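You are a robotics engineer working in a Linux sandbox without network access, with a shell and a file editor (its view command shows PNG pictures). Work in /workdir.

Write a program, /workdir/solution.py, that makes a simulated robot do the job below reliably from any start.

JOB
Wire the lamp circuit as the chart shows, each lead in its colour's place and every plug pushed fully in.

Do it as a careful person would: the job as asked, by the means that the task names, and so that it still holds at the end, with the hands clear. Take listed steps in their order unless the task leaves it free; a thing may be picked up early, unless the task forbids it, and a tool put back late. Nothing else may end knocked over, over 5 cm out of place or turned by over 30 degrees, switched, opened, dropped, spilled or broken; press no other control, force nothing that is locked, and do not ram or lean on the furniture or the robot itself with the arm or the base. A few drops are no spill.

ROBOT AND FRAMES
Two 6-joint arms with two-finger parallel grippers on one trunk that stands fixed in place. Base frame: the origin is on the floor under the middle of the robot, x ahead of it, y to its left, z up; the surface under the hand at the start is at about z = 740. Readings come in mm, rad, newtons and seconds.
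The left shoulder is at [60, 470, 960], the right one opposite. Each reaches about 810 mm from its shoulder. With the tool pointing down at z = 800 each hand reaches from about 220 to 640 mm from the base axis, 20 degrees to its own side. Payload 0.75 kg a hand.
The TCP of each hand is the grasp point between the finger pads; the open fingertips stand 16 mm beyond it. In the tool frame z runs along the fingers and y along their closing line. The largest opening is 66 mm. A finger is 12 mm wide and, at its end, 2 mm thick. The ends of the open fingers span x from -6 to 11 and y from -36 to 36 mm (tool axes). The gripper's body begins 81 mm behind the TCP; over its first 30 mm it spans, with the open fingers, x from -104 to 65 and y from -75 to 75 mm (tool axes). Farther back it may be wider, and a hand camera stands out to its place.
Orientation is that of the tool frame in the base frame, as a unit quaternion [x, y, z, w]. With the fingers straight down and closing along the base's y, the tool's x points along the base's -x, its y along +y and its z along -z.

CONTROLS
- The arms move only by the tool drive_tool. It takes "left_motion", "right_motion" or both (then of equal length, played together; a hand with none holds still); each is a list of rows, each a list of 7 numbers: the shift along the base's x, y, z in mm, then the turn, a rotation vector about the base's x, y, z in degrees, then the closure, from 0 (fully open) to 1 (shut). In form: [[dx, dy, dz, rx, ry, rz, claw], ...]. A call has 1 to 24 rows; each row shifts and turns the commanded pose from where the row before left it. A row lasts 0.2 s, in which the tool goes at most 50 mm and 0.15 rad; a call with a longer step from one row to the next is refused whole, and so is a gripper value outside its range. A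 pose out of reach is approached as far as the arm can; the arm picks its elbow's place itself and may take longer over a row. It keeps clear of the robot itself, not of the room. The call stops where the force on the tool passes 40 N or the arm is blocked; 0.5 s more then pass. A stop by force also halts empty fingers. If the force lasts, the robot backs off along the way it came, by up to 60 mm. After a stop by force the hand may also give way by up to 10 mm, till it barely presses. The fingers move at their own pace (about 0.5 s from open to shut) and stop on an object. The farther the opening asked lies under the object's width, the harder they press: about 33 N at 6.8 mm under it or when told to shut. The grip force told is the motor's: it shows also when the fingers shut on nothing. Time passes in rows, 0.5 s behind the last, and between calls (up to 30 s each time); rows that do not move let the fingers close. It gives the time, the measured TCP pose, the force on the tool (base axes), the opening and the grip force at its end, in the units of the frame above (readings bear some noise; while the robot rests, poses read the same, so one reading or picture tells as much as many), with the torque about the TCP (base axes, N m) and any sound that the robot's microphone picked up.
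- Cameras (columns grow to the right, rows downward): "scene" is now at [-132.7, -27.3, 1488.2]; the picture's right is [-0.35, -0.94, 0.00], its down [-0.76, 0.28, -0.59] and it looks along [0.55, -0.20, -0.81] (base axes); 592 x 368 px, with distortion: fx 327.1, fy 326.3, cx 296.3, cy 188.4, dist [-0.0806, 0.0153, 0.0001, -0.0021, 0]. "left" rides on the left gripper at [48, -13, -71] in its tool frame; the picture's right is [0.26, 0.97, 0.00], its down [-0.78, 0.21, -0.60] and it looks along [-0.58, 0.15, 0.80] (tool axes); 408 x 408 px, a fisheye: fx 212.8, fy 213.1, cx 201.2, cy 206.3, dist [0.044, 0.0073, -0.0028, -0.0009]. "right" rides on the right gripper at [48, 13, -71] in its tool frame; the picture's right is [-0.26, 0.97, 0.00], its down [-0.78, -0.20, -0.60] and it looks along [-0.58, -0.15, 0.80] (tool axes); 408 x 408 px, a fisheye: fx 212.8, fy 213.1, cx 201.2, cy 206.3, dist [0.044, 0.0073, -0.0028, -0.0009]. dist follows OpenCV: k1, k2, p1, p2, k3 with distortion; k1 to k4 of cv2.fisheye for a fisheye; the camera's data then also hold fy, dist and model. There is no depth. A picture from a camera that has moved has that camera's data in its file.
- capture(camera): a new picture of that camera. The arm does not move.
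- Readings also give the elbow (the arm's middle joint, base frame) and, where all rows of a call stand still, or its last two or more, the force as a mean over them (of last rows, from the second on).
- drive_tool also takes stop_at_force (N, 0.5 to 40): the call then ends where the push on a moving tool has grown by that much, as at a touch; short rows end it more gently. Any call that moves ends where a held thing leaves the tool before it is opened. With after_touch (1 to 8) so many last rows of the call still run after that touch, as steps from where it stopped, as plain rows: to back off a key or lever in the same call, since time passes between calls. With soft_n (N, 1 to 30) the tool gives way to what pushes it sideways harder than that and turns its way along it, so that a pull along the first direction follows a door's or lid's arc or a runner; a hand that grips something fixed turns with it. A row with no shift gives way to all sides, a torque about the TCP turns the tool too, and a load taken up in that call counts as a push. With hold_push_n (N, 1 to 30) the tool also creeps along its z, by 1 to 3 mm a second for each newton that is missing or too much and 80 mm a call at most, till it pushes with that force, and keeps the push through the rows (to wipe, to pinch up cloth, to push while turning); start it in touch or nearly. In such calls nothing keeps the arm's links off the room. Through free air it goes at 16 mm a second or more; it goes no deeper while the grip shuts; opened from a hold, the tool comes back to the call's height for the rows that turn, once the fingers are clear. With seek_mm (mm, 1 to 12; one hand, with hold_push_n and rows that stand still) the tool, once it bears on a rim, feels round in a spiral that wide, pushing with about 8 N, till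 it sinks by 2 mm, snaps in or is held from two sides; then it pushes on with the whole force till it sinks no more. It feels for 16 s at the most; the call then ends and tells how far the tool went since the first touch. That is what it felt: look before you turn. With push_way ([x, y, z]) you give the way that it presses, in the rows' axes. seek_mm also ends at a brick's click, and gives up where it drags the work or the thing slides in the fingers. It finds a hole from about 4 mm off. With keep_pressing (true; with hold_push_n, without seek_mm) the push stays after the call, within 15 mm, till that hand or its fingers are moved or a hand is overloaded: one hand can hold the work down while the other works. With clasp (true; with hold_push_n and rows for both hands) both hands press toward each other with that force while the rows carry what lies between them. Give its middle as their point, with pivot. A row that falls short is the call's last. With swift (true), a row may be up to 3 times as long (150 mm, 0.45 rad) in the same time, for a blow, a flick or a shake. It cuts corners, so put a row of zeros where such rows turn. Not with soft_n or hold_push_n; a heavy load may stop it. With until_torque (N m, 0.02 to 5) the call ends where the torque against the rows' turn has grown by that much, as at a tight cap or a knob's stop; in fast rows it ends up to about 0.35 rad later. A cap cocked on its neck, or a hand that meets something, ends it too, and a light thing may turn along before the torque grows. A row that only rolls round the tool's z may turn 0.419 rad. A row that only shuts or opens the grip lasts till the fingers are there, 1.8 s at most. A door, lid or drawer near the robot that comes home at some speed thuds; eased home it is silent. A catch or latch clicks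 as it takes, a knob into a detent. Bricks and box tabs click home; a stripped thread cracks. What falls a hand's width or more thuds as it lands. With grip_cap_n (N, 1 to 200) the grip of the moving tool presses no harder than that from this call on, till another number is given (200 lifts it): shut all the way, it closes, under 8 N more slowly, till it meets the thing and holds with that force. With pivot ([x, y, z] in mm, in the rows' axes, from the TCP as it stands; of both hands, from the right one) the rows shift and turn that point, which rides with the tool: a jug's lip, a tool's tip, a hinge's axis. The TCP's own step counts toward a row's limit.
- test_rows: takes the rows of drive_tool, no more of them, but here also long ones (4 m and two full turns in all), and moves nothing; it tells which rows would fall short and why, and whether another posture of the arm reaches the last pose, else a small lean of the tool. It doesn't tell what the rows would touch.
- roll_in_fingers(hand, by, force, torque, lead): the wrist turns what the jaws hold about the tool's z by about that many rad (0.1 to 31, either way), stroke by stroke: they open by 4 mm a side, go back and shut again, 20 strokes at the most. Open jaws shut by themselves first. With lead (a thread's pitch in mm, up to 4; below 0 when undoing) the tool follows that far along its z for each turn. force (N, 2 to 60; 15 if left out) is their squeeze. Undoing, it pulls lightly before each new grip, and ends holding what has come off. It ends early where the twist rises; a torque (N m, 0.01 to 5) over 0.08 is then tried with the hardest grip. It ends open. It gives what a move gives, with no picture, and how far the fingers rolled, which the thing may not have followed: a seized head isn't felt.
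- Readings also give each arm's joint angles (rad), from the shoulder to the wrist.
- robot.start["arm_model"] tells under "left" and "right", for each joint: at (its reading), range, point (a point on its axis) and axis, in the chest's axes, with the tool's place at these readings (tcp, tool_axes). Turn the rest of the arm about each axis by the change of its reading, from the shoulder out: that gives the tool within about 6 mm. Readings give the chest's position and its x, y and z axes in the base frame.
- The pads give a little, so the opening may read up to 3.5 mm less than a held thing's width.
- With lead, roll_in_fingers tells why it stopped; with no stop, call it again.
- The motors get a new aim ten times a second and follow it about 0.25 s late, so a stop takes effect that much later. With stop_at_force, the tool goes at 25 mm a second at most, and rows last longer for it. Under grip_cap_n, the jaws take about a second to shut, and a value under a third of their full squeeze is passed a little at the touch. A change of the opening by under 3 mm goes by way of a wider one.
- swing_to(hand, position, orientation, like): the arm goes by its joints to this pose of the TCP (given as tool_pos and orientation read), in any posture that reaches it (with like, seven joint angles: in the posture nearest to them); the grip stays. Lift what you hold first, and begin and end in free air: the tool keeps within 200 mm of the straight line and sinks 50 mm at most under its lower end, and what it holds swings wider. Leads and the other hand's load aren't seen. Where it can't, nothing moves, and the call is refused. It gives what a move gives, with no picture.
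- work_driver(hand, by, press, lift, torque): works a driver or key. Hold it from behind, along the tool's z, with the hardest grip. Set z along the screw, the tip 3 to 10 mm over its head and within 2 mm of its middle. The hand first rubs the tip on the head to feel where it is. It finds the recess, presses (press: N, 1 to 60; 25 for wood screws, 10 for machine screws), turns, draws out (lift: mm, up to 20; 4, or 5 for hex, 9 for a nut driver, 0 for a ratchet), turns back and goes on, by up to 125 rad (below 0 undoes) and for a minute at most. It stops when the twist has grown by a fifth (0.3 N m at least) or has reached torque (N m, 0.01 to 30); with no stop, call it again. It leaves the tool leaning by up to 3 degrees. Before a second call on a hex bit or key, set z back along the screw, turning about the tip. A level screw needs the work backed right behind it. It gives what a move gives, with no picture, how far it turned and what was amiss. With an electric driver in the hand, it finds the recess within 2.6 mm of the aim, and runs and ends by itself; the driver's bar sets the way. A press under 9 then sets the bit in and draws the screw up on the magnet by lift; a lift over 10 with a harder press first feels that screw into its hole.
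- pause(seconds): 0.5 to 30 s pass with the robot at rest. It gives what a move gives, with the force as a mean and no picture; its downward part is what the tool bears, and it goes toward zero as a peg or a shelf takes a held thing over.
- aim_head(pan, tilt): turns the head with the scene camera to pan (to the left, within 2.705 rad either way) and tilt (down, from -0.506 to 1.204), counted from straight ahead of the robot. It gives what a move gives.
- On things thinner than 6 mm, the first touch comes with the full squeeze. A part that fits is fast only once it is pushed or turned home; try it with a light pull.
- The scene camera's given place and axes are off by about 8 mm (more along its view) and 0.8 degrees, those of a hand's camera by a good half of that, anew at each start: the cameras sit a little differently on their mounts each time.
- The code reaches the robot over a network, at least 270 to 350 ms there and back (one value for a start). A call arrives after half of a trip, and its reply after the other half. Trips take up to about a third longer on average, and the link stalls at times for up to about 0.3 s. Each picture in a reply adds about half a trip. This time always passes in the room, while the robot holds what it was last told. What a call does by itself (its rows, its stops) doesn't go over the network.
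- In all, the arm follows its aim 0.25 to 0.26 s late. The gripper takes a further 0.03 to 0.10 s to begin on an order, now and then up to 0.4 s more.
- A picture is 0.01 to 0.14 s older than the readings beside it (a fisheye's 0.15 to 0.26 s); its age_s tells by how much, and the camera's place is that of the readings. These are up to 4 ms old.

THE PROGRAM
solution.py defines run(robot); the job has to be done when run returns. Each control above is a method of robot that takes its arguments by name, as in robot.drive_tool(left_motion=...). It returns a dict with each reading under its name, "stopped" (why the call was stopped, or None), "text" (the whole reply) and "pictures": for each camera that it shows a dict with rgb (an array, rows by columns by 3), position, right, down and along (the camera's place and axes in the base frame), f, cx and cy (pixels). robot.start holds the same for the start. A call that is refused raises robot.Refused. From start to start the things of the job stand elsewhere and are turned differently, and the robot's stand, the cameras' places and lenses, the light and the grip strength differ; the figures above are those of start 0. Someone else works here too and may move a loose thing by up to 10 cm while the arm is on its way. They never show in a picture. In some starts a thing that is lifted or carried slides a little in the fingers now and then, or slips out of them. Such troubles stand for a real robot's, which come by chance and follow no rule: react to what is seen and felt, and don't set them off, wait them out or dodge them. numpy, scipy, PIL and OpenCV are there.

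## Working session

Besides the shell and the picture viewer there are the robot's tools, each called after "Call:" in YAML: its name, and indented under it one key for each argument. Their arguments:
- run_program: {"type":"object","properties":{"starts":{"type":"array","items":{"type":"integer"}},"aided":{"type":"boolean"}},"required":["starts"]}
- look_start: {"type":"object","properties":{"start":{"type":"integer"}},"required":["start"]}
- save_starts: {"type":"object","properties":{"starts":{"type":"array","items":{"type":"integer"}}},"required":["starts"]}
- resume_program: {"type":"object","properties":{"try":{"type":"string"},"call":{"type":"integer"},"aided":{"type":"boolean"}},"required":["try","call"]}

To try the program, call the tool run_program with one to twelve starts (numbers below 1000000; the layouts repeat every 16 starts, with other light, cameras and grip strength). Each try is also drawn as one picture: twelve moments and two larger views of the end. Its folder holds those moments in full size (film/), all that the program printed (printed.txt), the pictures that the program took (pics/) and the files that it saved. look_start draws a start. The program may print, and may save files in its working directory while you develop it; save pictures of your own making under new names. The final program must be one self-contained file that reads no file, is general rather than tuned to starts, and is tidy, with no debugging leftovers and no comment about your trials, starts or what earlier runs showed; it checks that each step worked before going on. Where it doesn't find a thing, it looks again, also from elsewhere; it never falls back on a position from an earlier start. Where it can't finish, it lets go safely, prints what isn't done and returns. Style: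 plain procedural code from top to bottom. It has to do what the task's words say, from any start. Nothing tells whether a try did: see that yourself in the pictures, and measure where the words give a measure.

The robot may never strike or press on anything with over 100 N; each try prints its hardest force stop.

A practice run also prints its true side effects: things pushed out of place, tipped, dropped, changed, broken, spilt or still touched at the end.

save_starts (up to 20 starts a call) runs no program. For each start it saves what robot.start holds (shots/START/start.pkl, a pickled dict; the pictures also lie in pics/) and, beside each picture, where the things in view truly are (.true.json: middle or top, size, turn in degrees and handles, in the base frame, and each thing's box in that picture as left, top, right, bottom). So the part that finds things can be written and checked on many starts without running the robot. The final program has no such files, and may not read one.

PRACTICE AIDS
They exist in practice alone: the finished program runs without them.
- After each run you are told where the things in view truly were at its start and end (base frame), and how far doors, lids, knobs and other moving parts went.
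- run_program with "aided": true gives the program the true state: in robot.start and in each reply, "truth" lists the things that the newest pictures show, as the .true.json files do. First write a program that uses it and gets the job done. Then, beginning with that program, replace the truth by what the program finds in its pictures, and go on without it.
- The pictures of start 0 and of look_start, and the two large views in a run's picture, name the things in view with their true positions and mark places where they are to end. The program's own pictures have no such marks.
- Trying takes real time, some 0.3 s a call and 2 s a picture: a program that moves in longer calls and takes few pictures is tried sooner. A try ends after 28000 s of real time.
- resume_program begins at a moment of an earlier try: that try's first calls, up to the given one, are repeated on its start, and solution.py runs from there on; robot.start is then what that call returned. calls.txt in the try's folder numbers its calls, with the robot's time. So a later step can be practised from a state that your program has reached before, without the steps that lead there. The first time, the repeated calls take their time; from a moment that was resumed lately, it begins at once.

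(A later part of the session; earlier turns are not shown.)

```bash
cd /workdir && cat parts/f_act.py
```

```text
def closure_for(width):
    return 1 - width / 66


def raised(T, z):
    return shifted(T, UP * max(0, z - T[2, 3]))


def cross_to(w, arm, goal, **options):
    """Go to a pose by a way that stays over the plugs and clear of the boxes, and doesn't wind the wrist up."""
    for z in (825, 860, 900):
        first, last = raised(tool(arm), z), raised(goal, z)
        half = between(first, last, 0.5)
        if np.linalg.norm(gap(first, last)[3:]) > 1.7:
            half[:3, :3] = hand_axes(0, 0)
        way = [between(first, half, 0.5), half, between(half, last, 0.5)]
        if min(clearance(w, T, 66) for T in way) > 20:
            break
    return travel(w, arm, [first, *way, last, goal], **options)


def park_pose(arm):
    return pose([300, 450 * arm.side, 1000], hand_axes(0, 0))


def take_turn(w, arm):
    """Park every arm but this one."""
    for other in w.arms:
        if other is not arm and not other.parked:
            other.parked = any(cross_to(w, other, park_pose(other)) for _ in range(2))


def look(w, arm):
    """A picture of a hand's camera, which also corrects the estimate; with its place and its free part."""
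    camera = picture(w, arm.name)
    mask = free_view(camera, arm.mount, arm.width)
    free = np.ones_like(mask)
    for sections in PLUG if arm.held is not None else []:
        cover(free, camera, arm.mount, carry(arm.held, solid(sections)[::2]))
    free = mask * cv2.erode(free, np.ones((5, 5), np.uint8))
    seen = sight_sockets(w, arm, camera, free, [socket for socket in SOCKETS if socket not in w.seated])
    w.sighted.update(seen)
    eye = tool(arm) @ arm.mount
    note('look', arm=arm.name, eye=eye, mount=arm.mount, tool=tool(arm), state=w.state.copy(), seen=seen, held=arm.held, width=arm.width, seated=set(w.seated))  # DEV
    return SimpleNamespace(camera=camera, eye=eye, mask=mask, free=free, seen=seen)


def bare_table(w, view):
    """The view without the boxes and the plugs that are in them."""
    mask = view.mask.copy()
    for box in range(4):
        cover(mask, view.camera, view.eye, carry(box_pose(w, box), box_corners(box, 5)))
    for socket in w.seated:
        cover(mask, view.camera, view.eye, carry(socket_pose(w.state, socket), solid([(0, 9, 4), (45, 9, 4)])[::2]))
    return SimpleNamespace(camera=view.camera, eye=view.eye, mask=mask)


def view_point(w, arm, point, distance, wishes, width):
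    """Bring a point into view between the fingers, at the first (heading, tilt) that suits the arm."""
    ray = np.array([0, 0, 16]) - arm.mount[:3, 3]
    spot = arm.mount[:3, 3] + ray * distance / np.linalg.norm(ray)
    goals = [pose(point, hand_axes(*wish)) @ pose(-spot) for wish in wishes]
    costs = [rank + strain(w, arm, goal, width) + 1000 * (clearance(w, goal, width) < 25) for rank, goal in enumerate(goals)]
    if min(costs) > 100:
        return None
    cross_to(w, arm, goals[np.argmin(costs)], closure=closure_for(width), rest=1)
    return look(w, arm)


def overview(w, with_chart):
    """A picture of the table from the head, the boxes' middles in it and what the chart shows; None if they aren't made out."""
    for pan, tilt in ((0, 0.85), (0.2, 0.95), (-0.2, 0.75), (0.1, 0.6)):
        w.robot.aim_head(pan=pan, tilt=tilt)
        camera = picture(w, "scene")
        middles = find_boxes(camera)
        chart = read_chart(camera, middles) if with_chart and middles is not None else None
        if chart or middles is not None and not with_chart:
            return SimpleNamespace(camera=camera, middles=middles, chart=chart)
    return None


def survey(w):
    """The table as the head sees it with the arms out of the way; follows boxes that have been moved."""
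    take_turn(w, None)
    seen = overview(w, False)
    if seen is None:
        return None
    camera, middles = seen.camera, seen.middles
    boxes = w.state[48:].reshape(4, 3)[:, :2]
    offset = np.median(boxes - middles, 0)
    note('survey', moved=middles + offset - boxes, offset=offset, state=w.state.copy(), seated=set(w.seated))  # DEV
    for box, moved in enumerate(middles + offset - boxes):
        if np.linalg.norm(moved) > 15:
            boxes[box] += moved
            loosen_box(w, box, 5, 0.1)
    mask = np.ones(camera["image"].shape[:2], np.float32)
    return bare_table(w, SimpleNamespace(camera=camera, eye=shifted(given_eye(camera), np.r_[offset, 0]), mask=mask))


def sticks_out(w, scene, socket):
    """Whether the head sees a plug of the chart's colour stand out from a socket."""
    colour = w.chart[socket]
    lengths = np.arange(-46, -30 if colour == "black" else -6, 2)
    grid = carry(socket_pose(w.state, socket), table_grid(lengths, np.arange(-42, 43), 0))
    tint = sample(wood_tint(scene, BARE_WOOD), pixels(scene.camera, scene.eye, grid))
    profile = gaussian_filter1d((-tint.mean(2) if colour == "black" else likeness(tint, colour)).mean(0), 1.5)
    return (profile[10:-10] - np.maximum(profile[:-20], profile[20:])).max() > 0.1


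def learn_mount(w, arm):
    """Find where the hand's camera truly sits, over the table where the fingers stand out against the wood."""
    fits = []
    for x, y in ((310, 170), (300, 60), (320, 280)):
        cross_to(w, arm, pose([x, y * arm.side, 810], hand_axes(0, 0)), closure=0, rest=1)
        views = [(picture(w, arm.name), arm.width)]
        drive(w, arm, [], closure=closure_for(OPENING), rest=3)
        views.append((picture(w, arm.name), arm.width))
        fits += [fit_mount(arm.mount, views, shift) for shift in mount_guesses(arm.mount, views)]
        mount, share = max(fits, key=lambda fit: fit[1])
        if share > 0.74:
            break
    arm.mount = mount
    note('mount', share=share)  # DEV
    return share > 0.56


def learn_arm(w, arm):
    """Look at the sockets from several postures, till the arm's errors are known."""
    inward = -arm.side
    red, outer, across = ((1, 0), (0, 0), (2, 0)) if arm.side > 0 else ((2, 0), (3, 1), (1, 1))
    for distance in (230, 200, 260):
        wishes = [(inward * heading, tilt) for heading, tilt in ((0, 25), (20, 25), (0, 10), (35, 30))]
        view = view_point(w, arm, socket_pose(w.state, red)[:3, 3], distance, wishes, 66)
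        if view and red in view.seen:
            break
    else:
        return False
    for socket, distance, heading, tilt in ((red, 160, 25, 15), (outer, 220, -20, 10), (outer, 160, 10, 28), (across, 200, 20, 30)):
        wishes = [(inward * heading, tilt), (inward * heading, 15), (inward * 15, 20), (inward * 35, 30)]
        view_point(w, arm, socket_pose(w.state, socket)[:3, 3], distance, wishes, 66)
    return True


def over(plug, grip, height):
    """Tool pose on the way down to a grip."""
    return level(plug) @ pose([-0.2 * height, 0, height]) @ grip


def hover(w, arm, plug, grip):
    goal, closure = over(plug, grip, 48), closure_for(opening_at(-grip[0, 3]))
    if near(goal, tool(arm), 50, 1.0):
        return travel(w, arm, [over(plug, grip, 64), goal], closure=closure, rest=1)
    return cross_to(w, arm, goal, closure=closure, rest=1)


def pick(w, arm, colour, plug, grip, strict):
    """From over a plug, go down looking at it and shut the fingers; tells whether they shut on something."""
    target = tool(arm)[:3, 3]
    for height, gain in ((28, 1), (15, 0.8), (6, 0.6), (-1, 0.6)):
        target, last = over(plug, grip, height)[:3, 3], target
        advance(w, arm, target - last + gain * (last - tool(arm)[:3, 3]), step=12, closure=closure_for(opening_at(-grip[0, 3])))
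        note('down', e=level(plug)[:3, :3].T @ (tool(arm)[:3, 3] - target), rot=gap(tool(arm), over(plug, grip, 0))[3:], f=arm.force)  # DEV
        if height < 10 and tool(arm)[2, 3] > target[2] + 7:
            return False
        if height == 15:
            view, free_force = look(w, arm), arm.force[2]
            plug, share = best_fit(view, view.eye, colour, [level(plug)], LYING_SPREAD)
            note('fit', plug=plug, share=share, colour=colour, crowd=crowding(view, colour, plug))  # DEV
            if share < 0.35 or strict and crowding(view, colour, plug)[0] > 2 * CROWDED:
                return False
            overlaid = taken_up(view, colour, plug, [(-26, 8, 6)])[0] > CROWDED
    for _ in range(2):
        if arm.force[2] < free_force + 3:
            advance(w, arm, -2.5 * UP)
            note('down', e=level(plug)[:3, :3].T @ (tool(arm)[:3, 3] - target), rot=np.zeros(3), f=arm.force)  # DEV
    arm.held = arm.taken = centred(np.linalg.inv(tool(arm)) @ level(plug))
    shut(w, arm)
    note('shut', width=arm.width, held=arm.held, overlaid=overlaid)  # DEV
    gripped = holds(arm) if strict else 1.5 < arm.width < 14.5
    if gripped and overlaid:
        draw_back(w, arm, plug)
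    return gripped


def draw_back(w, arm, plug):
    """Pull a plug out from under another lead, so that lifting it doesn't take that one along."""
    for length in (30, 20, 10):
        goal = shifted(tool(arm), 8 * UP - length * level(plug)[:3, 0])
        if strain(w, arm, goal) < 100:
            travel(w, arm, [goal], step=10)
            return


def shut(w, arm):
    if not drive(w, arm, [], closure=1, rest=4):
        drive(w, arm, [], rest=4)


def holds(arm):
    return 9 < arm.width < 13


def centred(held):
    """A plug's pose in the tool frame once the fingers have shut on it."""
    pitch = np.arctan2(held[2, 0], -held[0, 0])
    return pose(middle(held) * [1, 0, 1], turn([0, np.pi + pitch, 0])) @ pose([30, 0, 0])


def release(w, arm):
    drive(w, arm, [], closure=closure_for(OPENING), rest=3)
    arm.held = None
    # The robot drops the command of a hand that it finds blocked, and doesn't always say so.
    if np.linalg.norm(gap(arm.aim, arm.read)[:3]) > 45:
        arm.aim = chain(arm, arm.q + SAG)[0]


def let_go(w, arm):
    release(w, arm)
    travel(w, arm, [shifted(tool(arm), [-12, 0, 48])], rest=1)


def put_down(w, arm, place):
    """Carry what the hand holds low over the table and lay it down."""
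    goal = place @ np.linalg.inv(arm.held)
    z = max(tool(arm)[2, 3], goal[2, 3] + 14)
    if arm.width > 1.5 and travel(w, arm, [raised(tool(arm), z), raised(goal, z)], step=15):
        for height in (7, 0, 0):
            if tool(arm)[2, 3] > goal[2, 3] + height + 2:
                advance(w, arm, goal[:3, 3] + UP * height - tool(arm)[:3, 3], step=10)
            note('lay', e=tool(arm)[:3, 3] - goal[:3, 3], f=arm.force, width=arm.width)  # DEV


def tip(arm):
    return (tool(arm) @ arm.held)[:3, 3]


def see_held(arm, view, colour):
    """How the plug sits in the fingers, even if it has slid or tipped since it was taken; None if it isn't made out."""
    held, share = best_fit(view, arm.mount, colour, [arm.taken], HELD_SPREAD)
    note('held', held=held, before=arm.held, share=share, colour=colour)  # DEV
    if share > 0.35 and near(held, arm.taken, 10, 0.11):
        return held
    guesses = [arm.taken @ pose([slide - 34, 0, 0], turn([0, tipped, 0])) @ pose([34, 0, 0])
               for slide in (-6, 0, 6) for tipped in (-0.5, -0.25, 0)]
    held, share = best_fit(view, arm.mount, colour, guesses + [centred(held)], HELD_SPREAD)
    note('retaken', off=gap(np.linalg.inv(arm.taken) @ held, np.eye(4)) * [1, 1, 1, 57, 57, 57], share=share)  # DEV
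    arm.taken = centred(held)
    return held if share > 0.5 else None


def mouth_pose(w, arm, socket, roll):
    """Tool pose with the pin at the socket's mouth, and the line of sight to it then."""
    frame = socket_pose(w.state, socket)
    goal = frame @ roll @ np.linalg.inv(arm.held)
    sight = goal[:3, :3] @ (arm.held[:3, 3] - arm.mount[:3, 3])
    return goal, sight / (sight @ frame[:3, 0])


def on_approach(sight, before):
    """Shift from the mouth to the way in, so far before it: in line of sight at last, and lower before that."""
    shift = -sight * before
    shift[2] = min(shift[2], 2 + 0.15 * before, 9) if before > 0 else shift[2]
    return shift


def side_step(w, arm, view, socket, roll, widest):
    """The shift across the way in from which the fingers hide least of the ring."""
    frame, (goal, sight) = socket_pose(w.state, socket), mouth_pose(w, arm, socket, roll)
    ring, costs = carry(frame, solid([(0, 5, 5), (0, 9, 9)])), {}
    for step in range(-widest, widest + 1, 2):
        eye = shifted(goal, on_approach(sight, 35) + frame[:3, 1] * step) @ arm.mount
        costs[step] = 0.015 * abs(step) - sample(view.free, pixels(view.camera, eye, ring)[None]).mean()
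    return frame[:3, 1] * min(costs, key=costs.get)


def stage(w, arm, job, widest):
    """Line the plug up before its socket, with both in sight; gives the turn about the pin and the side step."""
    step = np.zeros(3)
    for attempt in range(4):
        cost, roll = best_roll(w, arm, job.socket, np.linalg.inv(arm.held))
        if cost > 100:
            return None
        goal, sight = mouth_pose(w, arm, job.socket, roll)
        goal = shifted(goal, on_approach(sight, 70) + UP * 8 + step)
        if near(goal, tool(arm), 90, 1.0) and tool(arm)[2, 3] > 780:
            travel(w, arm, [shifted(goal, [-12, 0, 6]), goal], rest=1)
        else:
            cross_to(w, arm, goal, rest=1)
        view = look(w, arm)
        held = see_held(arm, view, job.colour) if holds(arm) else None
        if held is None:
            return None
        arm.held = held
        step = side_step(w, arm, view, job.socket, roll, widest)
        askew = np.linalg.norm(np.cross((tool(arm) @ held)[:3, 0], socket_pose(w.state, job.socket)[:3, 0]))
        note('stage', askew=np.degrees(askew), step=step[1], seen=job.socket in view.seen)  # DEV
        if askew < 0.055 and (job.socket in view.seen or attempt > 1):
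            break
        if job.socket not in view.seen and attempt > 0:
            loosen_box(w, job.socket[0], 2.5, 0.02)
    return roll, step


def run_up(w, arm, job, roll, step, aside):
    """Lead the pin to the mouth in ever shorter steps; gives how far left and up of the estimate it arrived."""
    target = tip(arm)
    for before, gain, across in ((50, 1, 1), (35, 1, 1), (24, 1, 0.55), (14, 0.8, 0.1), (8, 0.6, 0), (3, 0.5, 0), (-2, 0.4, 0)):
        frame, sight = socket_pose(w.state, job.socket), mouth_pose(w, arm, job.socket, roll)[1]
        target, last = carry(frame, np.r_[0, aside + PIN_DROOP]) + on_approach(sight, before) + step * across, target
        advance(w, arm, target - last + gain * (last - tip(arm)), step=10)
        note('run', before=before, e=tip(arm) - target, f=arm.force, rot=gap(tool(arm), mouth_pose(w, arm, job.socket, roll)[0])[3:])  # DEV
        if not holds(arm):
            return None
        if 5 < before < 40:
            view = look(w, arm)
            held = see_held(arm, view, job.colour)
            if held is None or before < 30 and job.socket not in w.sighted:
                return None
            if np.linalg.norm(np.subtract(*pixels(view.camera, arm.mount, np.array([held[:3, 3], arm.held[:3, 3]])))) > 3:
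                arm.held = held
    off = tip(arm) - frame[:3, 3]
    return ((off - sight * (off @ frame[:3, 0])) @ frame[:3, :3])[1:]


def push_home(w, arm, socket, limit):
    """Push the lined-up plug along its axis, letting the socket guide it, till it snaps home; tells whether the pin went in."""
    frame, free, rest = socket_pose(w.state, socket), arm.lag.copy(), arm.force
    start, axis, felt = tool(arm), frame[:3, 0], 0.0
    depth = (tip(arm) - frame[:3, 3]) @ axis
    went_in, w.snapped = socket in w.seated, False
    for _ in range(14):
        moved = tool(arm)[:3, 3] - start[:3, 3]
        q = joints_for(arm, shifted(start, 0.7 * moved + axis * (0.3 * moved @ axis + 4)), arm.q, arm.errors)
        if q is None:
            break
        force = axis * min(felt + (3 if went_in or depth > 7 else 0.5), limit)
        wrench = np.r_[force, np.cross(start[:3, :3] @ arm.held[:3, 3], force)]
        lead = q - arm.q + chain(arm, q)[1].T @ wrench / STIFFNESS
        share = min(1, MOST_LEAD / np.abs(lead + free).max())
        done = drive(w, arm, [chain(arm, arm.q + free + share * lead)[0]], step=6)
        gained = (tip(arm) - frame[:3, 3]) @ axis - depth
        depth, felt = depth + gained, max(0, (rest - arm.force) @ axis)
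        went_in = went_in or depth > 11 or w.snapped
        note('push', depth=depth, felt=felt, side=tool(arm)[:3, 3] - start[:3, 3], f=arm.force - rest)  # DEV
        stuck = (felt > limit or share < 1) and gained < 1.5 if went_in else felt > 7.5
        if w.snapped or stuck or not (done and holds(arm)):
            break
    drive(w, arm, [chain(arm, arm.q + free)[0]], step=12)
    for box in range(4):
        loosen_box(w, box, *((5, 0.05) if box == socket[0] and went_in else (0.5, 0.004)))
    if went_in:
        w.seated.add(socket)
    if w.snapped:
        w.home.add(socket)
    return went_in


def push_again(w, arm, socket, roll):
    """Let a plug that is partly in straighten, take it anew and push it on; tells whether the fingers found it."""
    grip = np.linalg.inv(arm.held)
    plug = level(tool(arm) @ arm.held) @ pose([-2, 0, SOCKET_HEIGHT - 6]) @ roll
    release(w, arm)
    view = look(w, arm)
    fit, share = best_fit(view, view.eye, w.chart[socket], [plug @ pose([x, 0, 0]) for x in (-4, 0, 3)], SEATED_SPREAD, False)
    note('seat', share=share, plug=fit, guess=plug, bare=0, off=gap(tool(arm), fit @ grip))  # DEV
    if share > 0.35:
        plug = fit
        sight_seated(w, socket, plug)
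    goal = shifted(plug @ grip, -UP)
    if abs(gap(goal, tool(arm))[5]) > 0.035 or np.linalg.norm(gap(goal, tool(arm))[:3]) > 5:
        travel(w, arm, [goal], rest=1)
    for _ in range(2):
        across = (np.linalg.inv(tool(arm)) @ goal)[1, 3]
        if abs(across) > 1:
            advance(w, arm, tool(arm)[:3, 1] * across)
    note('regrip', off=gap(tool(arm), goal))  # DEV
    arm.held = centred(np.linalg.inv(tool(arm)) @ plug)
    shut(w, arm)
    return arm.width > 9 and push_home(w, arm, socket, 23)


def secure(w, arm, socket, roll):
    """Push a plug again till it snaps home, three times at most; tells whether it was still there."""
    return all(socket in w.home or push_again(w, arm, socket, roll) for _ in range(3))


def come_back(w, socket):
    """Go back to a plug that hasn't snapped home, with the other hand if that suits."""
    grip = grip_pose(*GRIPS[0])
    options = [(*best_roll(w, arm, socket, grip), arm) for arm in w.arms]
    _, roll, arm = min(options, key=lambda option: option[0] + 2 * w.missed.count((socket, option[2].name)))
    note('plan', colour=w.chart[socket], socket=socket, plug=np.eye(4), aside=False)  # DEV
    note('aim', arm=arm.name, way=None, plug=np.eye(4))  # DEV
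    w.missed.append((socket, arm.name))
    goal = socket_pose(w.state, socket) @ pose([PIN - 4, 0, 0]) @ roll @ grip
    take_turn(w, arm)
    if cross_to(w, arm, shifted(goal, [-12, 0, 48]), closure=closure_for(OPENING), rest=1):
        travel(w, arm, [goal], step=15, rest=1)
        arm.held = np.linalg.inv(grip)
        if not secure(w, arm, socket, roll):
            w.seated.remove(socket)
        let_go(w, arm)
    note('result', result='back' + '?' * (socket not in w.home))  # DEV


def likeliest_aside(misses):
    """Where beside the estimate the hole most likely is, after misses at these places."""
    span = np.arange(-40, 41) / 10
    places = np.stack(np.meshgrid(span, span), -1)
    belief = (1 + (places ** 2).sum(2) / 2) ** -2
    for miss in misses:
        belief *= 1 - 0.9 * np.exp(-((places - miss) ** 2).sum(2) ** 2)
    return places.reshape(-1, 2)[cv2.GaussianBlur(belief, (0, 0), 7).argmax()]


def insert(w, arm, job):
    """Put the held plug into its socket."""
    misses, w.sighted = [], set()
    for widest in (12, 6, 2, 10, 6, 0, 16, 4):
        way, aside = stage(w, arm, job, widest), likeliest_aside(misses)
        arrived = None if way is None else run_up(w, arm, job, *way, aside)
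        if arrived is None:
            return
        went_in = np.linalg.norm(arrived - aside) < 2.5 and push_home(w, arm, job.socket, 20)
        note('poke', at=arrived, went_in=went_in)  # DEV
        if went_in:
            secure(w, arm, job.socket, way[0])
            return
        misses.append(arrived)
        drive(w, arm, [shifted(arm.aim, -socket_pose(w.state, job.socket)[:3, 0] * 30)])


def count_near(plugs, plug):
    return sum(np.linalg.norm(middle(other) - middle(plug)) < 25 for other in plugs)


def loose_plugs(w, scene):
    """A job for each empty socket: roughly where its plug lies, or else the next place at which to look for it."""
    boxes, jobs = w.state[48:].reshape(4, 3), []
    area = (235, boxes[:, 0].mean()), (boxes[3, 1] - 220, boxes[0, 1] + 150)
    for colour in COLOURS:
        sockets = [socket for socket in SOCKETS if w.chart[socket] == colour and socket not in w.seated]
        spots = [(score + 0.3 * (plug[0, 0] > 0.5) - 0.45 * count_near(w.refuted, plug), plug)
                 for plug, score in (spot_plugs(scene, colour, *area) if sockets else [])
                 if 265 < middle(plug)[0] < boxes[:, 0].mean() - BOX_DEPTH / 2]
        plugs = [plug for score, plug in sorted(spots, key=lambda spot: -spot[0])[:len(sockets)] if score > 0.45]
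        plugs.sort(key=lambda plug: -plug[1, 3])
        if len(plugs) < len(sockets):
            sockets.sort(key=lambda socket: sum(abs(socket_pose(w.state, socket)[1, 3] - plug[1, 3]) for plug in plugs))
        for socket in sockets[len(plugs):]:
            x, y = ((-70, 0), (-130, 60), (-130, -60), (-65, 80), (-65, -80))[w.tries[socket] % 5]
            plugs.append(lying(*carry(socket_pose(w.state, socket), [x, y, 0])[:2], 0))
        jobs += [SimpleNamespace(colour=colour, plug=plug, socket=socket) for plug, socket in zip(plugs, sockets)]
    return jobs


def close_in(w, scene, job, aside):
    """Bring a hand over a job's plug; gives the plug's exact pose and the plan for it, or None."""
    plug, way = job.plug, plan(w, scene, job, job.plug, np.zeros(len(HANDLES)), aside)
    for _ in range(3):
        arm = way[0] if way else w.arms[int(plug[1, 3] < 0)]
        take_turn(w, arm)
        note('aim', arm=arm.name, way=way and way[1:], plug=plug)  # DEV
        if way:
            hover(w, arm, plug, way[1])
            view = look(w, arm)
        else:
            view = view_point(w, arm, middle(plug), 200, [(0, 10), (0, -15), (-25 * arm.side, 25)], 66)
        plugs = find_plugs(bare_table(w, view), job.colour) if view else []
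        if not count_near(plugs, plug):
            w.refuted.append(plug)
        plug = min(plugs, key=lambda found: np.linalg.norm(middle(found) - middle(plug)), default=None)
        note('hover', plug=plug, crowd=plugs and crowding(view, job.colour, plug))  # DEV
        way = plan(w, scene, job, level(plug), crowding(view, job.colour, plug), aside) if plugs else None
        if way is None:
            return None
        if near(over(plug, way[1], 48), tool(way[0]), 16, 0.11):
            return (plug, *way)
    take_turn(w, way[0])
    return (plug, *way) if hover(w, way[0], plug, way[1]) else None


def work_on(w, scene, job, aside):
    """Take a plug to its socket, or aside if that is asked for or needed first."""
    note('plan', colour=job.colour, socket=job.socket, plug=job.plug, aside=aside)  # DEV
    way = close_in(w, scene, job, aside)
    if way is None:
        note('result', result='no way')  # DEV
        return
    plug, arm, grip, place = way
    note('way', arm=arm.name, grip=grip, place=place)  # DEV
    went_well = pick(w, arm, job.colour, plug, grip, place is None)
    result = 'no grip' if not went_well else 'moved'  # DEV
    if went_well and place is None:
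        insert(w, arm, job)
        went_well = job.socket in w.home
        result = 'in' if went_well else 'missed' if job.socket not in w.seated else 'short'  # DEV
        if job.socket not in w.seated:
            put_down(w, arm, level(plug))
    elif went_well:
        put_down(w, arm, place)
    if not went_well:
        w.missed += [(job.socket, arm.name), (job.socket, -grip[0, 3])]
    let_go(w, arm)
    note('result', result=result)  # DEV


def next_plug(w, scene):
    """Plug in the plug whose cable will be least in the others' way, or first move aside one that it would cover."""
    jobs = scene.jobs = loose_plugs(w, scene)
    hindered = np.array([[hindrance(w, job.socket, other.colour, other.plug) for other in jobs] for job in jobs])
    first = np.argmin(hindered.sum(1) + [0.3 * w.tries[job.socket] for job in jobs])
    moves = [(cost, job) for job, worst in zip(jobs, hindered.max(0))
             if min(worst, hindered[first].max()) > 0.5 and w.cleared.count(job.socket) < 2
             for cost, _ in free_places(w, scene, job, job.plug, HANDLES[0])[:1]]
    if moves:
        job = min(moves, key=lambda move: move[0])[1]
        w.cleared.append(job.socket)
        work_on(w, scene, job, True)
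    else:
        w.tries[jobs[first].socket] += 1
        work_on(w, scene, jobs[first], w.tries[jobs[first].socket] % 3 == 0)


def wire_up(w):
    for arm in w.arms:
        arm.parked = travel(w, arm, [park_pose(arm)])
    seen = overview(w, True)
    if seen is None:
        print("The boxes and their chart were not made out.")
        return
    w.chart = seen.chart
    start_estimate(w, seen.middles)
    for arm in w.arms[::-1]:
        take_turn(w, arm)
        if not (learn_mount(w, arm) and learn_arm(w, arm)):
            print("The %s hand could not be calibrated." % arm.name)
            return
    for _ in range(24):
        scene = survey(w)
        if scene is None:
            break
        if len(w.home) == len(SOCKETS):
            w.seated = {socket for socket in SOCKETS if sticks_out(w, scene, socket)}
            w.home &= w.seated
            note('check', seated=set(w.seated))  # DEV
        short = [socket for socket in w.seated - w.home if w.revisited.count(socket) < 2]
        if short:
            w.revisited.append(short[0])
            come_back(w, short[0])
        elif len(w.seated) < len(SOCKETS):
            next_plug(w, scene)
        else:
            break


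def run(robot):
    w = SimpleNamespace(robot=robot, arms=[make_arm(robot.start, name) for name in ("left", "right")], snapped=False,
                        sighted=set(), seated=set(), home=set(), refuted=[], missed=[], cleared=[], revisited=[],
                        tries=dict.fromkeys(SOCKETS, 0))
    try:
        wire_up(w)
    except robot.Refused as refusal:
        print("The robot refused a call: %s" % refusal)
        for arm in w.arms:
            arm.aim = arm.read
            if arm.held is not None:
                put_down(w, arm, level(shifted(tool(arm) @ arm.held, [-50, 0, 0])))
                let_go(w, arm)
    take_turn(w, None)
    for box, right in sorted(set(SOCKETS) - w.home):
        lack = "the plug was not heard to snap home" if (box, right) in w.seated else "there is no plug"
        print("Not done: %s in the %s socket of the %s." % (lack, ("left", "right")[right], BOXES[box].name))
```

```bash
cd /workdir && cat parts/a_core.py parts/a0_const.py parts/dev.py; cat rep.py calls.py
```

```text
from types import SimpleNamespace

import cv2
import numpy as np
from numpy.lib.stride_tricks import sliding_window_view
from scipy.ndimage import gaussian_filter1d
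from scipy.optimize import least_squares
from scipy.signal import find_peaks
from scipy.spatial.transform import Rotation

JOINTS = [0, 1, 3, 4, 5, 6]
FRICTION_BAND = np.array([3.0, 11.0, 6.0, 1.5, 1.5, 3.0]) / 1000
SAG = np.array([0.0, 10.0, -22.0, 0.0, 8.0, 0.0]) / 1000
ARM_SPREAD = np.r_[0.025, 0.025, 0.03, 0.04, 0.05, 0.04, [0.02] * 6, [3.0] * 3, [0.01] * 3, [1.0] * 3, [0.007] * 3]
STIFFNESS = np.array([80, 250, 250, 60, 175, 22]) * 1000.0
MOST_LEAD = 0.11
WORK_POSTURE = np.array([0.8, 0.4, 1.7, -0.2, 0.8, 1.0])


def turn(rotvec):
    return cv2.Rodrigues(np.asarray(rotvec, float))[0]


def pose(position=(0, 0, 0), axes=np.eye(3)):
    T = np.eye(4)
    T[:3, :3], T[:3, 3] = axes, position
    return T


def carry(T, points):
    return np.asarray(points, float) @ T[:3, :3].T + T[:3, 3]


def gap(A, B):
    """Shift and rotation vector that lead from pose B to pose A."""
    return np.r_[A[:3, 3] - B[:3, 3], Rotation.from_matrix(A[:3, :3] @ B[:3, :3].T).as_rotvec()]


def near(A, B, distance, angle):
    d = gap(A, B)
    return np.linalg.norm(d[:3]) < distance and np.linalg.norm(d[3:]) < angle


def between(A, B, share):
    d = gap(B, A) * share
    return pose(A[:3, 3] + d[:3], turn(d[3:]) @ A[:3, :3])


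def heading_of(T):
    return np.arctan2(T[1, 0], T[0, 0])


def hand_axes(heading, tilt):
    """Fingers down, leaning by tilt towards the heading (both in degrees)."""
    return turn([0, 0, np.radians(heading)]) @ turn([0, np.radians(180 - tilt), 0])


def chain(arm, q):
    """Tool pose and Jacobian of the ideal arm."""
    T, axes, points = np.eye(4), [], []
    for axis, point, angle in zip(arm.axes, arm.points, q - arm.home):
        axes.append(T[:3, :3] @ axis)
        points.append(carry(T, point))
        R = turn(axis * angle)
        T = T @ pose(point - R @ point, R)
    T = T @ arm.tool
    return T, np.vstack([np.cross(axes, T[:3, 3] - points).T, np.transpose(axes)])


def true_pose(arm, q, errors):
    """Tool pose of an arm with errors in its joints, its base and its flange."""
    T = chain(arm, q + errors[:6] + errors[6:12] * (q - WORK_POSTURE))[0]
    R, shoulder = turn(errors[15:18]), arm.points[1]
    return pose(shoulder - R @ shoulder + errors[12:15], R) @ T @ pose(errors[18:21], turn(errors[21:24]))


def joints_for(arm, goal, q, errors=np.zeros(24)):
    """Joint readings near q at which the tool is at the goal, or None."""
    for _ in range(30):
        miss = gap(goal, true_pose(arm, q, errors))
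        if np.abs(miss[:3]).max() < 0.005 and np.abs(miss[3:]).max() < 2e-5:
            return q
        step = np.linalg.lstsq(chain(arm, q + errors[:6])[1], miss, rcond=None)[0]
        q = q + step * min(1, 0.4 / np.abs(step).max())
    return None


def slack(arm, q):
    """How far (rad) the joints stay from their limits."""
    return np.minimum(q - arm.limits[:, 0], arm.limits[:, 1] - q).min()


def read_arm(arm, reply):
    arm.read = pose(reply[arm.name + "_tool_pos"], Rotation.from_quat(reply[arm.name + "_orientation"]).as_matrix())
    q = np.array(reply[arm.name + "_joint angles"])[JOINTS]
    T, jacobian = chain(arm, q)
    scale = np.array([1, 1, 1, 200, 200, 200])
    weighted = jacobian * scale[:, None]
    arm.q = q + np.linalg.solve(weighted.T @ weighted + np.eye(6), weighted.T @ (gap(arm.read, T) * scale))
    arm.width = reply[arm.name + "_gripper_width"]
    arm.force = np.array(reply[arm.name + "_wrist_force"])


def given_eye(camera):
    axes = np.transpose([camera["right"], camera["down"], camera["along"]])
    return pose(camera["position"], Rotation.from_matrix(axes).as_matrix())


def make_arm(start, name):
    model, chest = start["arm_model"][name], np.array(start["chest position"])
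    axes = np.array(model["axis"])[JOINTS]
    arm = SimpleNamespace(
        name=name, side=1 if name == "left" else -1, closure=0.0,
        axes=axes / np.linalg.norm(axes, axis=1)[:, None], points=np.array(model["point"])[JOINTS] + chest,
        home=np.array(model["at"])[JOINTS], limits=np.array(model["range"])[JOINTS],
        tool=pose(chest + model["tcp"], Rotation.from_matrix(np.transpose(model["tool_axes"])).as_matrix()),
        errors=np.zeros(24), sag=SAG.copy(), held=None, taken=None, parked=False)
    read_arm(arm, start)
    arm.aim, arm.lag = arm.read, np.zeros(6)
    arm.mount = np.linalg.inv(arm.read) @ given_eye(start["pictures"][name])
    return arm


def tool(arm):
    return true_pose(arm, arm.q, arm.errors)


def drive(w, arm, aims, closure=None, step=35, rest=0):
    """Lead the commanded pose through the aims; tells whether the arm followed to the end."""
    arm.closure = arm.closure if closure is None else closure
    rows, way = [], [arm.aim]
    for aim in aims:
        d = gap(aim, way[-1])
        n = int(max(np.linalg.norm(d[:3]) / step, np.linalg.norm(d[3:]) / 0.12)) + 1
        rows += [np.r_[d[:3] / n, np.degrees(d[3:] / n), arm.closure].tolist()] * n
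        way += [between(way[-1], aim, (i + 1) / n) for i in range(n)]
    rows += [[0, 0, 0, 0, 0, 0, arm.closure]] * rest
    for first in range(0, len(rows), 24):
        reply = w.robot.drive_tool(**{arm.name + "_motion": rows[first:first + 24]})
        read_arm(arm, reply)
        w.snapped = w.snapped or "snap" in reply["text"]
        arm.aim = way[min(first + 24, len(way) - 1)]
        aimed = joints_for(arm, arm.aim, arm.q)
        # After a stop, or short of a pose that it can't reach, the robot goes on from where the tool is.
        if reply["stopped"] or aimed is None or np.abs(aimed - arm.q).max() > 0.2:
            note('dropped', arm=arm.name, stopped=reply["stopped"], lag=None if aimed is None else aimed - arm.q)  # DEV
            arm.aim, arm.lag = arm.read, np.zeros(6)
            return False
        arm.lag = aimed - arm.q
    return True


def travel(w, arm, goals, **options):
    """Go through the goals, allowing for the joints' sag and friction."""
    q, aims = arm.q, []
    for goal in goals:
        q, last = joints_for(arm, goal, q, arm.errors), q
        if q is None or slack(arm, q) < -0.03:
            note('refused', arm=arm.name, q=q)  # DEV
            return False
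        way = np.clip((q - last) / 0.01, -1, 1)
        aims.append(chain(arm, q + arm.sag + way * FRICTION_BAND)[0])
    arm.parked = False
    done = drive(w, arm, aims, **options)
    if done:
        arm.sag = np.where(np.abs(way) > 0.5, arm.lag - way * FRICTION_BAND, arm.sag)
    return done


def shifted(T, shift):
    return pose(shift) @ T


def advance(w, arm, shift, **options):
    """A short step without a turn, for the last stretch of an approach."""
    return drive(w, arm, [shifted(arm.aim, arm.read[:3, :3] @ tool(arm)[:3, :3].T @ shift)], **options)

TABLE = 740.0
BARE_WOOD = np.mgrid[280:420:5, -200:200:5, TABLE:TABLE + 1][..., 0].transpose(1, 2, 0)
SOCKET_HEIGHT = 42.0
RED, BLACK, YELLOW, BLUE = (125, 25, 15), (22, 19, 15), (150, 110, 12), (30, 55, 105)
BOXES = [
    SimpleNamespace(name="switch", width=104, height=80, pitch=44, rings=(YELLOW, YELLOW), face=(130, 118, 90),
                    lid=(0.09, 0.26, 0.49)),
    SimpleNamespace(name="supply", width=130, height=110, pitch=48, rings=(RED, BLACK), face=(30, 42, 58),
                    lid=(-0.95, -0.5, 0.15)),
    SimpleNamespace(name="ammeter", width=130, height=125, pitch=48, rings=(RED, BLACK), face=(62, 57, 52),
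                    lid=(-0.14, 0.08, 0.44)),
    SimpleNamespace(name="lamp", width=104, height=80, pitch=44, rings=(BLUE, BLUE), face=(34, 58, 32),
                    lid=(-0.72, -0.13, -0.09))]
BOX_DEPTH = 120.0
RING_RADII = [2.2, 3.0, 7.7, 8.2]
SOCKETS = [(box, right) for box in range(4) for right in (0, 1)]
JOINT_DROOP = [0, -0.012, 0.02, 0, -0.03, 0]
COLOURS = ("red", "blue", "yellow", "black")
# How much of the red, green and blue light each of the chart's inks takes from the paper.
INKS = {"red": (0.45, 0.9, 1), "blue": (1, 0.85, 0.55), "yellow": (0.3, 0.45, 1), "black": (0.87, 0.9, 1)}
AGAINST_WOOD = {"red": (-0.7, 0.7, 0), "blue": (0.5, 0, -0.5), "yellow": (0, 0, 1.5), "pin": (1, 0, -1)}
# Pin, body, relief and cable as sections: place behind the tip, half width, radius of the corners.
PLUG = [[(0, 1.35, 1.35), (5.5, 1.8, 1.8), (16.5, 1.8, 1.8)],
        [(16.5, 5.1, 2.3), (17.1, 5.7, 2.9), (45.8, 5.7, 2.9), (46.4, 5.1, 2.3)],
        [(46.4, 4.9, 4.9), (59.3, 2.6, 2.6)], [(59.3, 2, 2), (66, 2, 2)]]
PIN = 16.5
PIN_DROOP = np.array([0, 0.6])
HALO = {"red": 0.2, "blue": 0.3, "yellow": 1.1, "black": 0.35, "pin": -0.1}
LYING_SPREAD = np.array([4, 3, 1.5, 0.02, 0.03, 0.15])
HELD_SPREAD = np.array([2.5, 0.4, 2.0, 0.02, 0.06, 0.015])
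SEATED_SPREAD = np.array([4, 3, 1.0, 0.1, 0.02, 0.1])
OPENING = 25.0
# Ways to hold a plug: the hand's tilt, and how far the pin's tip stands ahead of the TCP.
GRIPS = [(20, 36), (15, 38), (25, 35), (10, 42), (30, 35), (20, 40)]
# Where to hold a plug that is only to be moved aside: body, its front, relief, cable.
HANDLES = [36, 26, 54, 66]
CROWDED = 0.012
UP = np.array([0.0, 0.0, 1.0])
DECK = (185, 840)


import pickle as _pickle, traceback as _tb, time as _time
LOG = []
def _pack(r):
    r = dict(r)
    if r.get('pictures'):
        r['pictures'] = {k: dict(c, rgb=cv2.imencode('.png', c['rgb'])[1]) for k, c in r['pictures'].items()}
    return r
class _Rec:
    def __init__(s, robot):
        s.r = robot; s.start = robot.start; s.Refused = robot.Refused; LOG.append(('start', {}, _pack(robot.start)))
    def __getattr__(s, name):
        def call(**kw):
            try: r = getattr(s.r, name)(**kw)
            except s.Refused as e:
                LOG.append((name, kw, str(e))); raise
            LOG.append((name, kw, _pack(r))); return r
        return call
NOTES = []
def note(tag, **kw): NOTES.append((len(LOG) - 1, tag, kw))
_run = run
def run(robot):
    t = _time.process_time()
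    try: _run(_Rec(robot))
    except Exception: print(_tb.format_exc()[-900:])
    _pickle.dump((LOG, NOTES), open('log.pkl', 'wb')); print('cpu', round(_time.process_time() - t))
from devlib import *
from sol import *
import sys
NM=('switch box','battery supply','ammeter','lamp box')
def tr(L,i):
    for j in range(i,-1,-1):
        if isinstance(L[j][2],dict) and L[j][2].get('truth'): return L[j][2]['truth']
def truetip(L,i,col,s):
    T=tr(L,i)
    if T is None: return None
    T=T['things'] if isinstance(T,dict) else T
    b=[t for t in T if t['name']==NM[s[0]]];P=[t for t in T if t['name']==col+' banana plug']
    if not b or not P:return None
    st=np.zeros(60);st[48+3*s[0]:51+3*s[0]]=b[0]['centre'][:2]+[np.radians(b[0]['yaw']+90)];F=socket_pose(st,s)
    p=min(P,key=lambda t:np.linalg.norm(F[:3,3]-[25,0,0]-t['centre']));h=np.radians(p['yaw']+90)
    return carry(np.linalg.inv(F),p['centre']+29.5*np.array([np.cos(h),np.sin(h),0])).round(1),p['yaw']-b[0]['yaw'],b[0]['centre'][:2]+[b[0]['yaw']+90]
def relsock(L,i,col,s):
    t=truetip(L,i,col,s)
    return '' if t is None else 'true tip %s yaw %d box %s'%t
r1=lambda x:np.round(x,1).tolist()
ph=lambda p:None if p is None else r1(np.r_[middle(p),np.degrees(heading_of(p))])
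gr=lambda g:(round(np.degrees(np.arcsin(g[0,2]))),-g[0,3])
if __name__=='__main__':
    L,N=load('runs/'+sys.argv[1]);want=[int(a) for a in sys.argv[2:]];n=-1;col=None
    for i,tag,k in N:
        if tag=='plan':n+=1;col,s=k['colour'],k['socket']
        if n not in want:continue
        if tag=='plan':print('==',n,i,col,s,k['aside'],ph(k['plug']))
        elif tag=='aim':print(' aim',k['arm'],k['way'] and (gr(k['way'][0]),ph(k['way'][1])))
        elif tag=='way':print(' way',k['arm'],gr(k['grip']),ph(k['place']))
        elif tag=='look':print('  look',i,k['seen'],r1(socket_pose(k['state'],s)[:2,3]),relsock(L,i,col,s) if k['held'] is not None or k['tool'][2,3]>780 else '')
        elif tag=='hover':print(' hover',ph(k['plug']),np.round(k['crowd'],3).tolist())
        elif tag=='down':print(' down',r1(k['e']),r1(k['rot']*57.3),r1(k['f']))
        elif tag=='fit':print(' fit %.2f'%k['share'],ph(k['plug']),np.round(k['crowd'],3).tolist())
        elif tag=='shut':print(' shut',k['width'],r1(k['held'][:3,3]))
        elif tag=='held':print(' held %.2f'%k['share'],r1((np.linalg.inv(k['before'])@k['held'])[:3,3]),r1(gap(np.linalg.inv(k['before'])@k['held'],np.eye(4))[3:]*57.3))
        elif tag=='run':print(' run',k['before'],r1(k['e']),r1(k['f']),r1(k['rot']*57.3) if k['before']<1 else '')
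        elif tag=='push':print(' push d%.1f f%.1f'%(k['depth'],k['felt']),r1(k['side']),r1(k['f']),L[i][2]['stopped'] or '')
        elif tag=='seat':print(' seat %.2f bare %.1f'%(k['share'],k['bare']),ph(k['plug']),r1(k['off']*[1,1,1,57,57,57]))
        elif tag=='regrip':print(' regrip',r1(k['off']*[1,1,1,57,57,57]))
        elif tag=='survey':print(' survey',i,r1(k['moved'].ravel()))
        else:print(' ',tag,i,{a:(np.round(b,2).tolist() if isinstance(b,(np.ndarray,float)) else b) for a,b in k.items()})
from rep import *
L,N=load('runs/'+sys.argv[1]);a,b=map(int,sys.argv[2].split('-'));arm=sys.argv[3]
for i in range(a,b+1):
    m,kw,r=L[i]
    rows=kw.get(arm+'_motion')
    s=''
    if rows is not None:s='n%d sum %s cl %.2f'%(len(rows),r1(np.sum(rows,0)[:6]),rows[-1][6])
    if isinstance(r,str):print(i,m,r);continue
    print(i,m[:5],s,'|',r1(r.get(arm+'_tool_pos',[0])),np.round(r.get(arm+'_joint angles',[0]),2).tolist(),r1(r.get(arm+'_wrist_force',[0])),r.get(arm+'_gripper_width'),r.get('stopped') or '')
    if len(sys.argv)>4:print('    ',r['text'][:int(sys.argv[4])].replace('\n',' / '))
```

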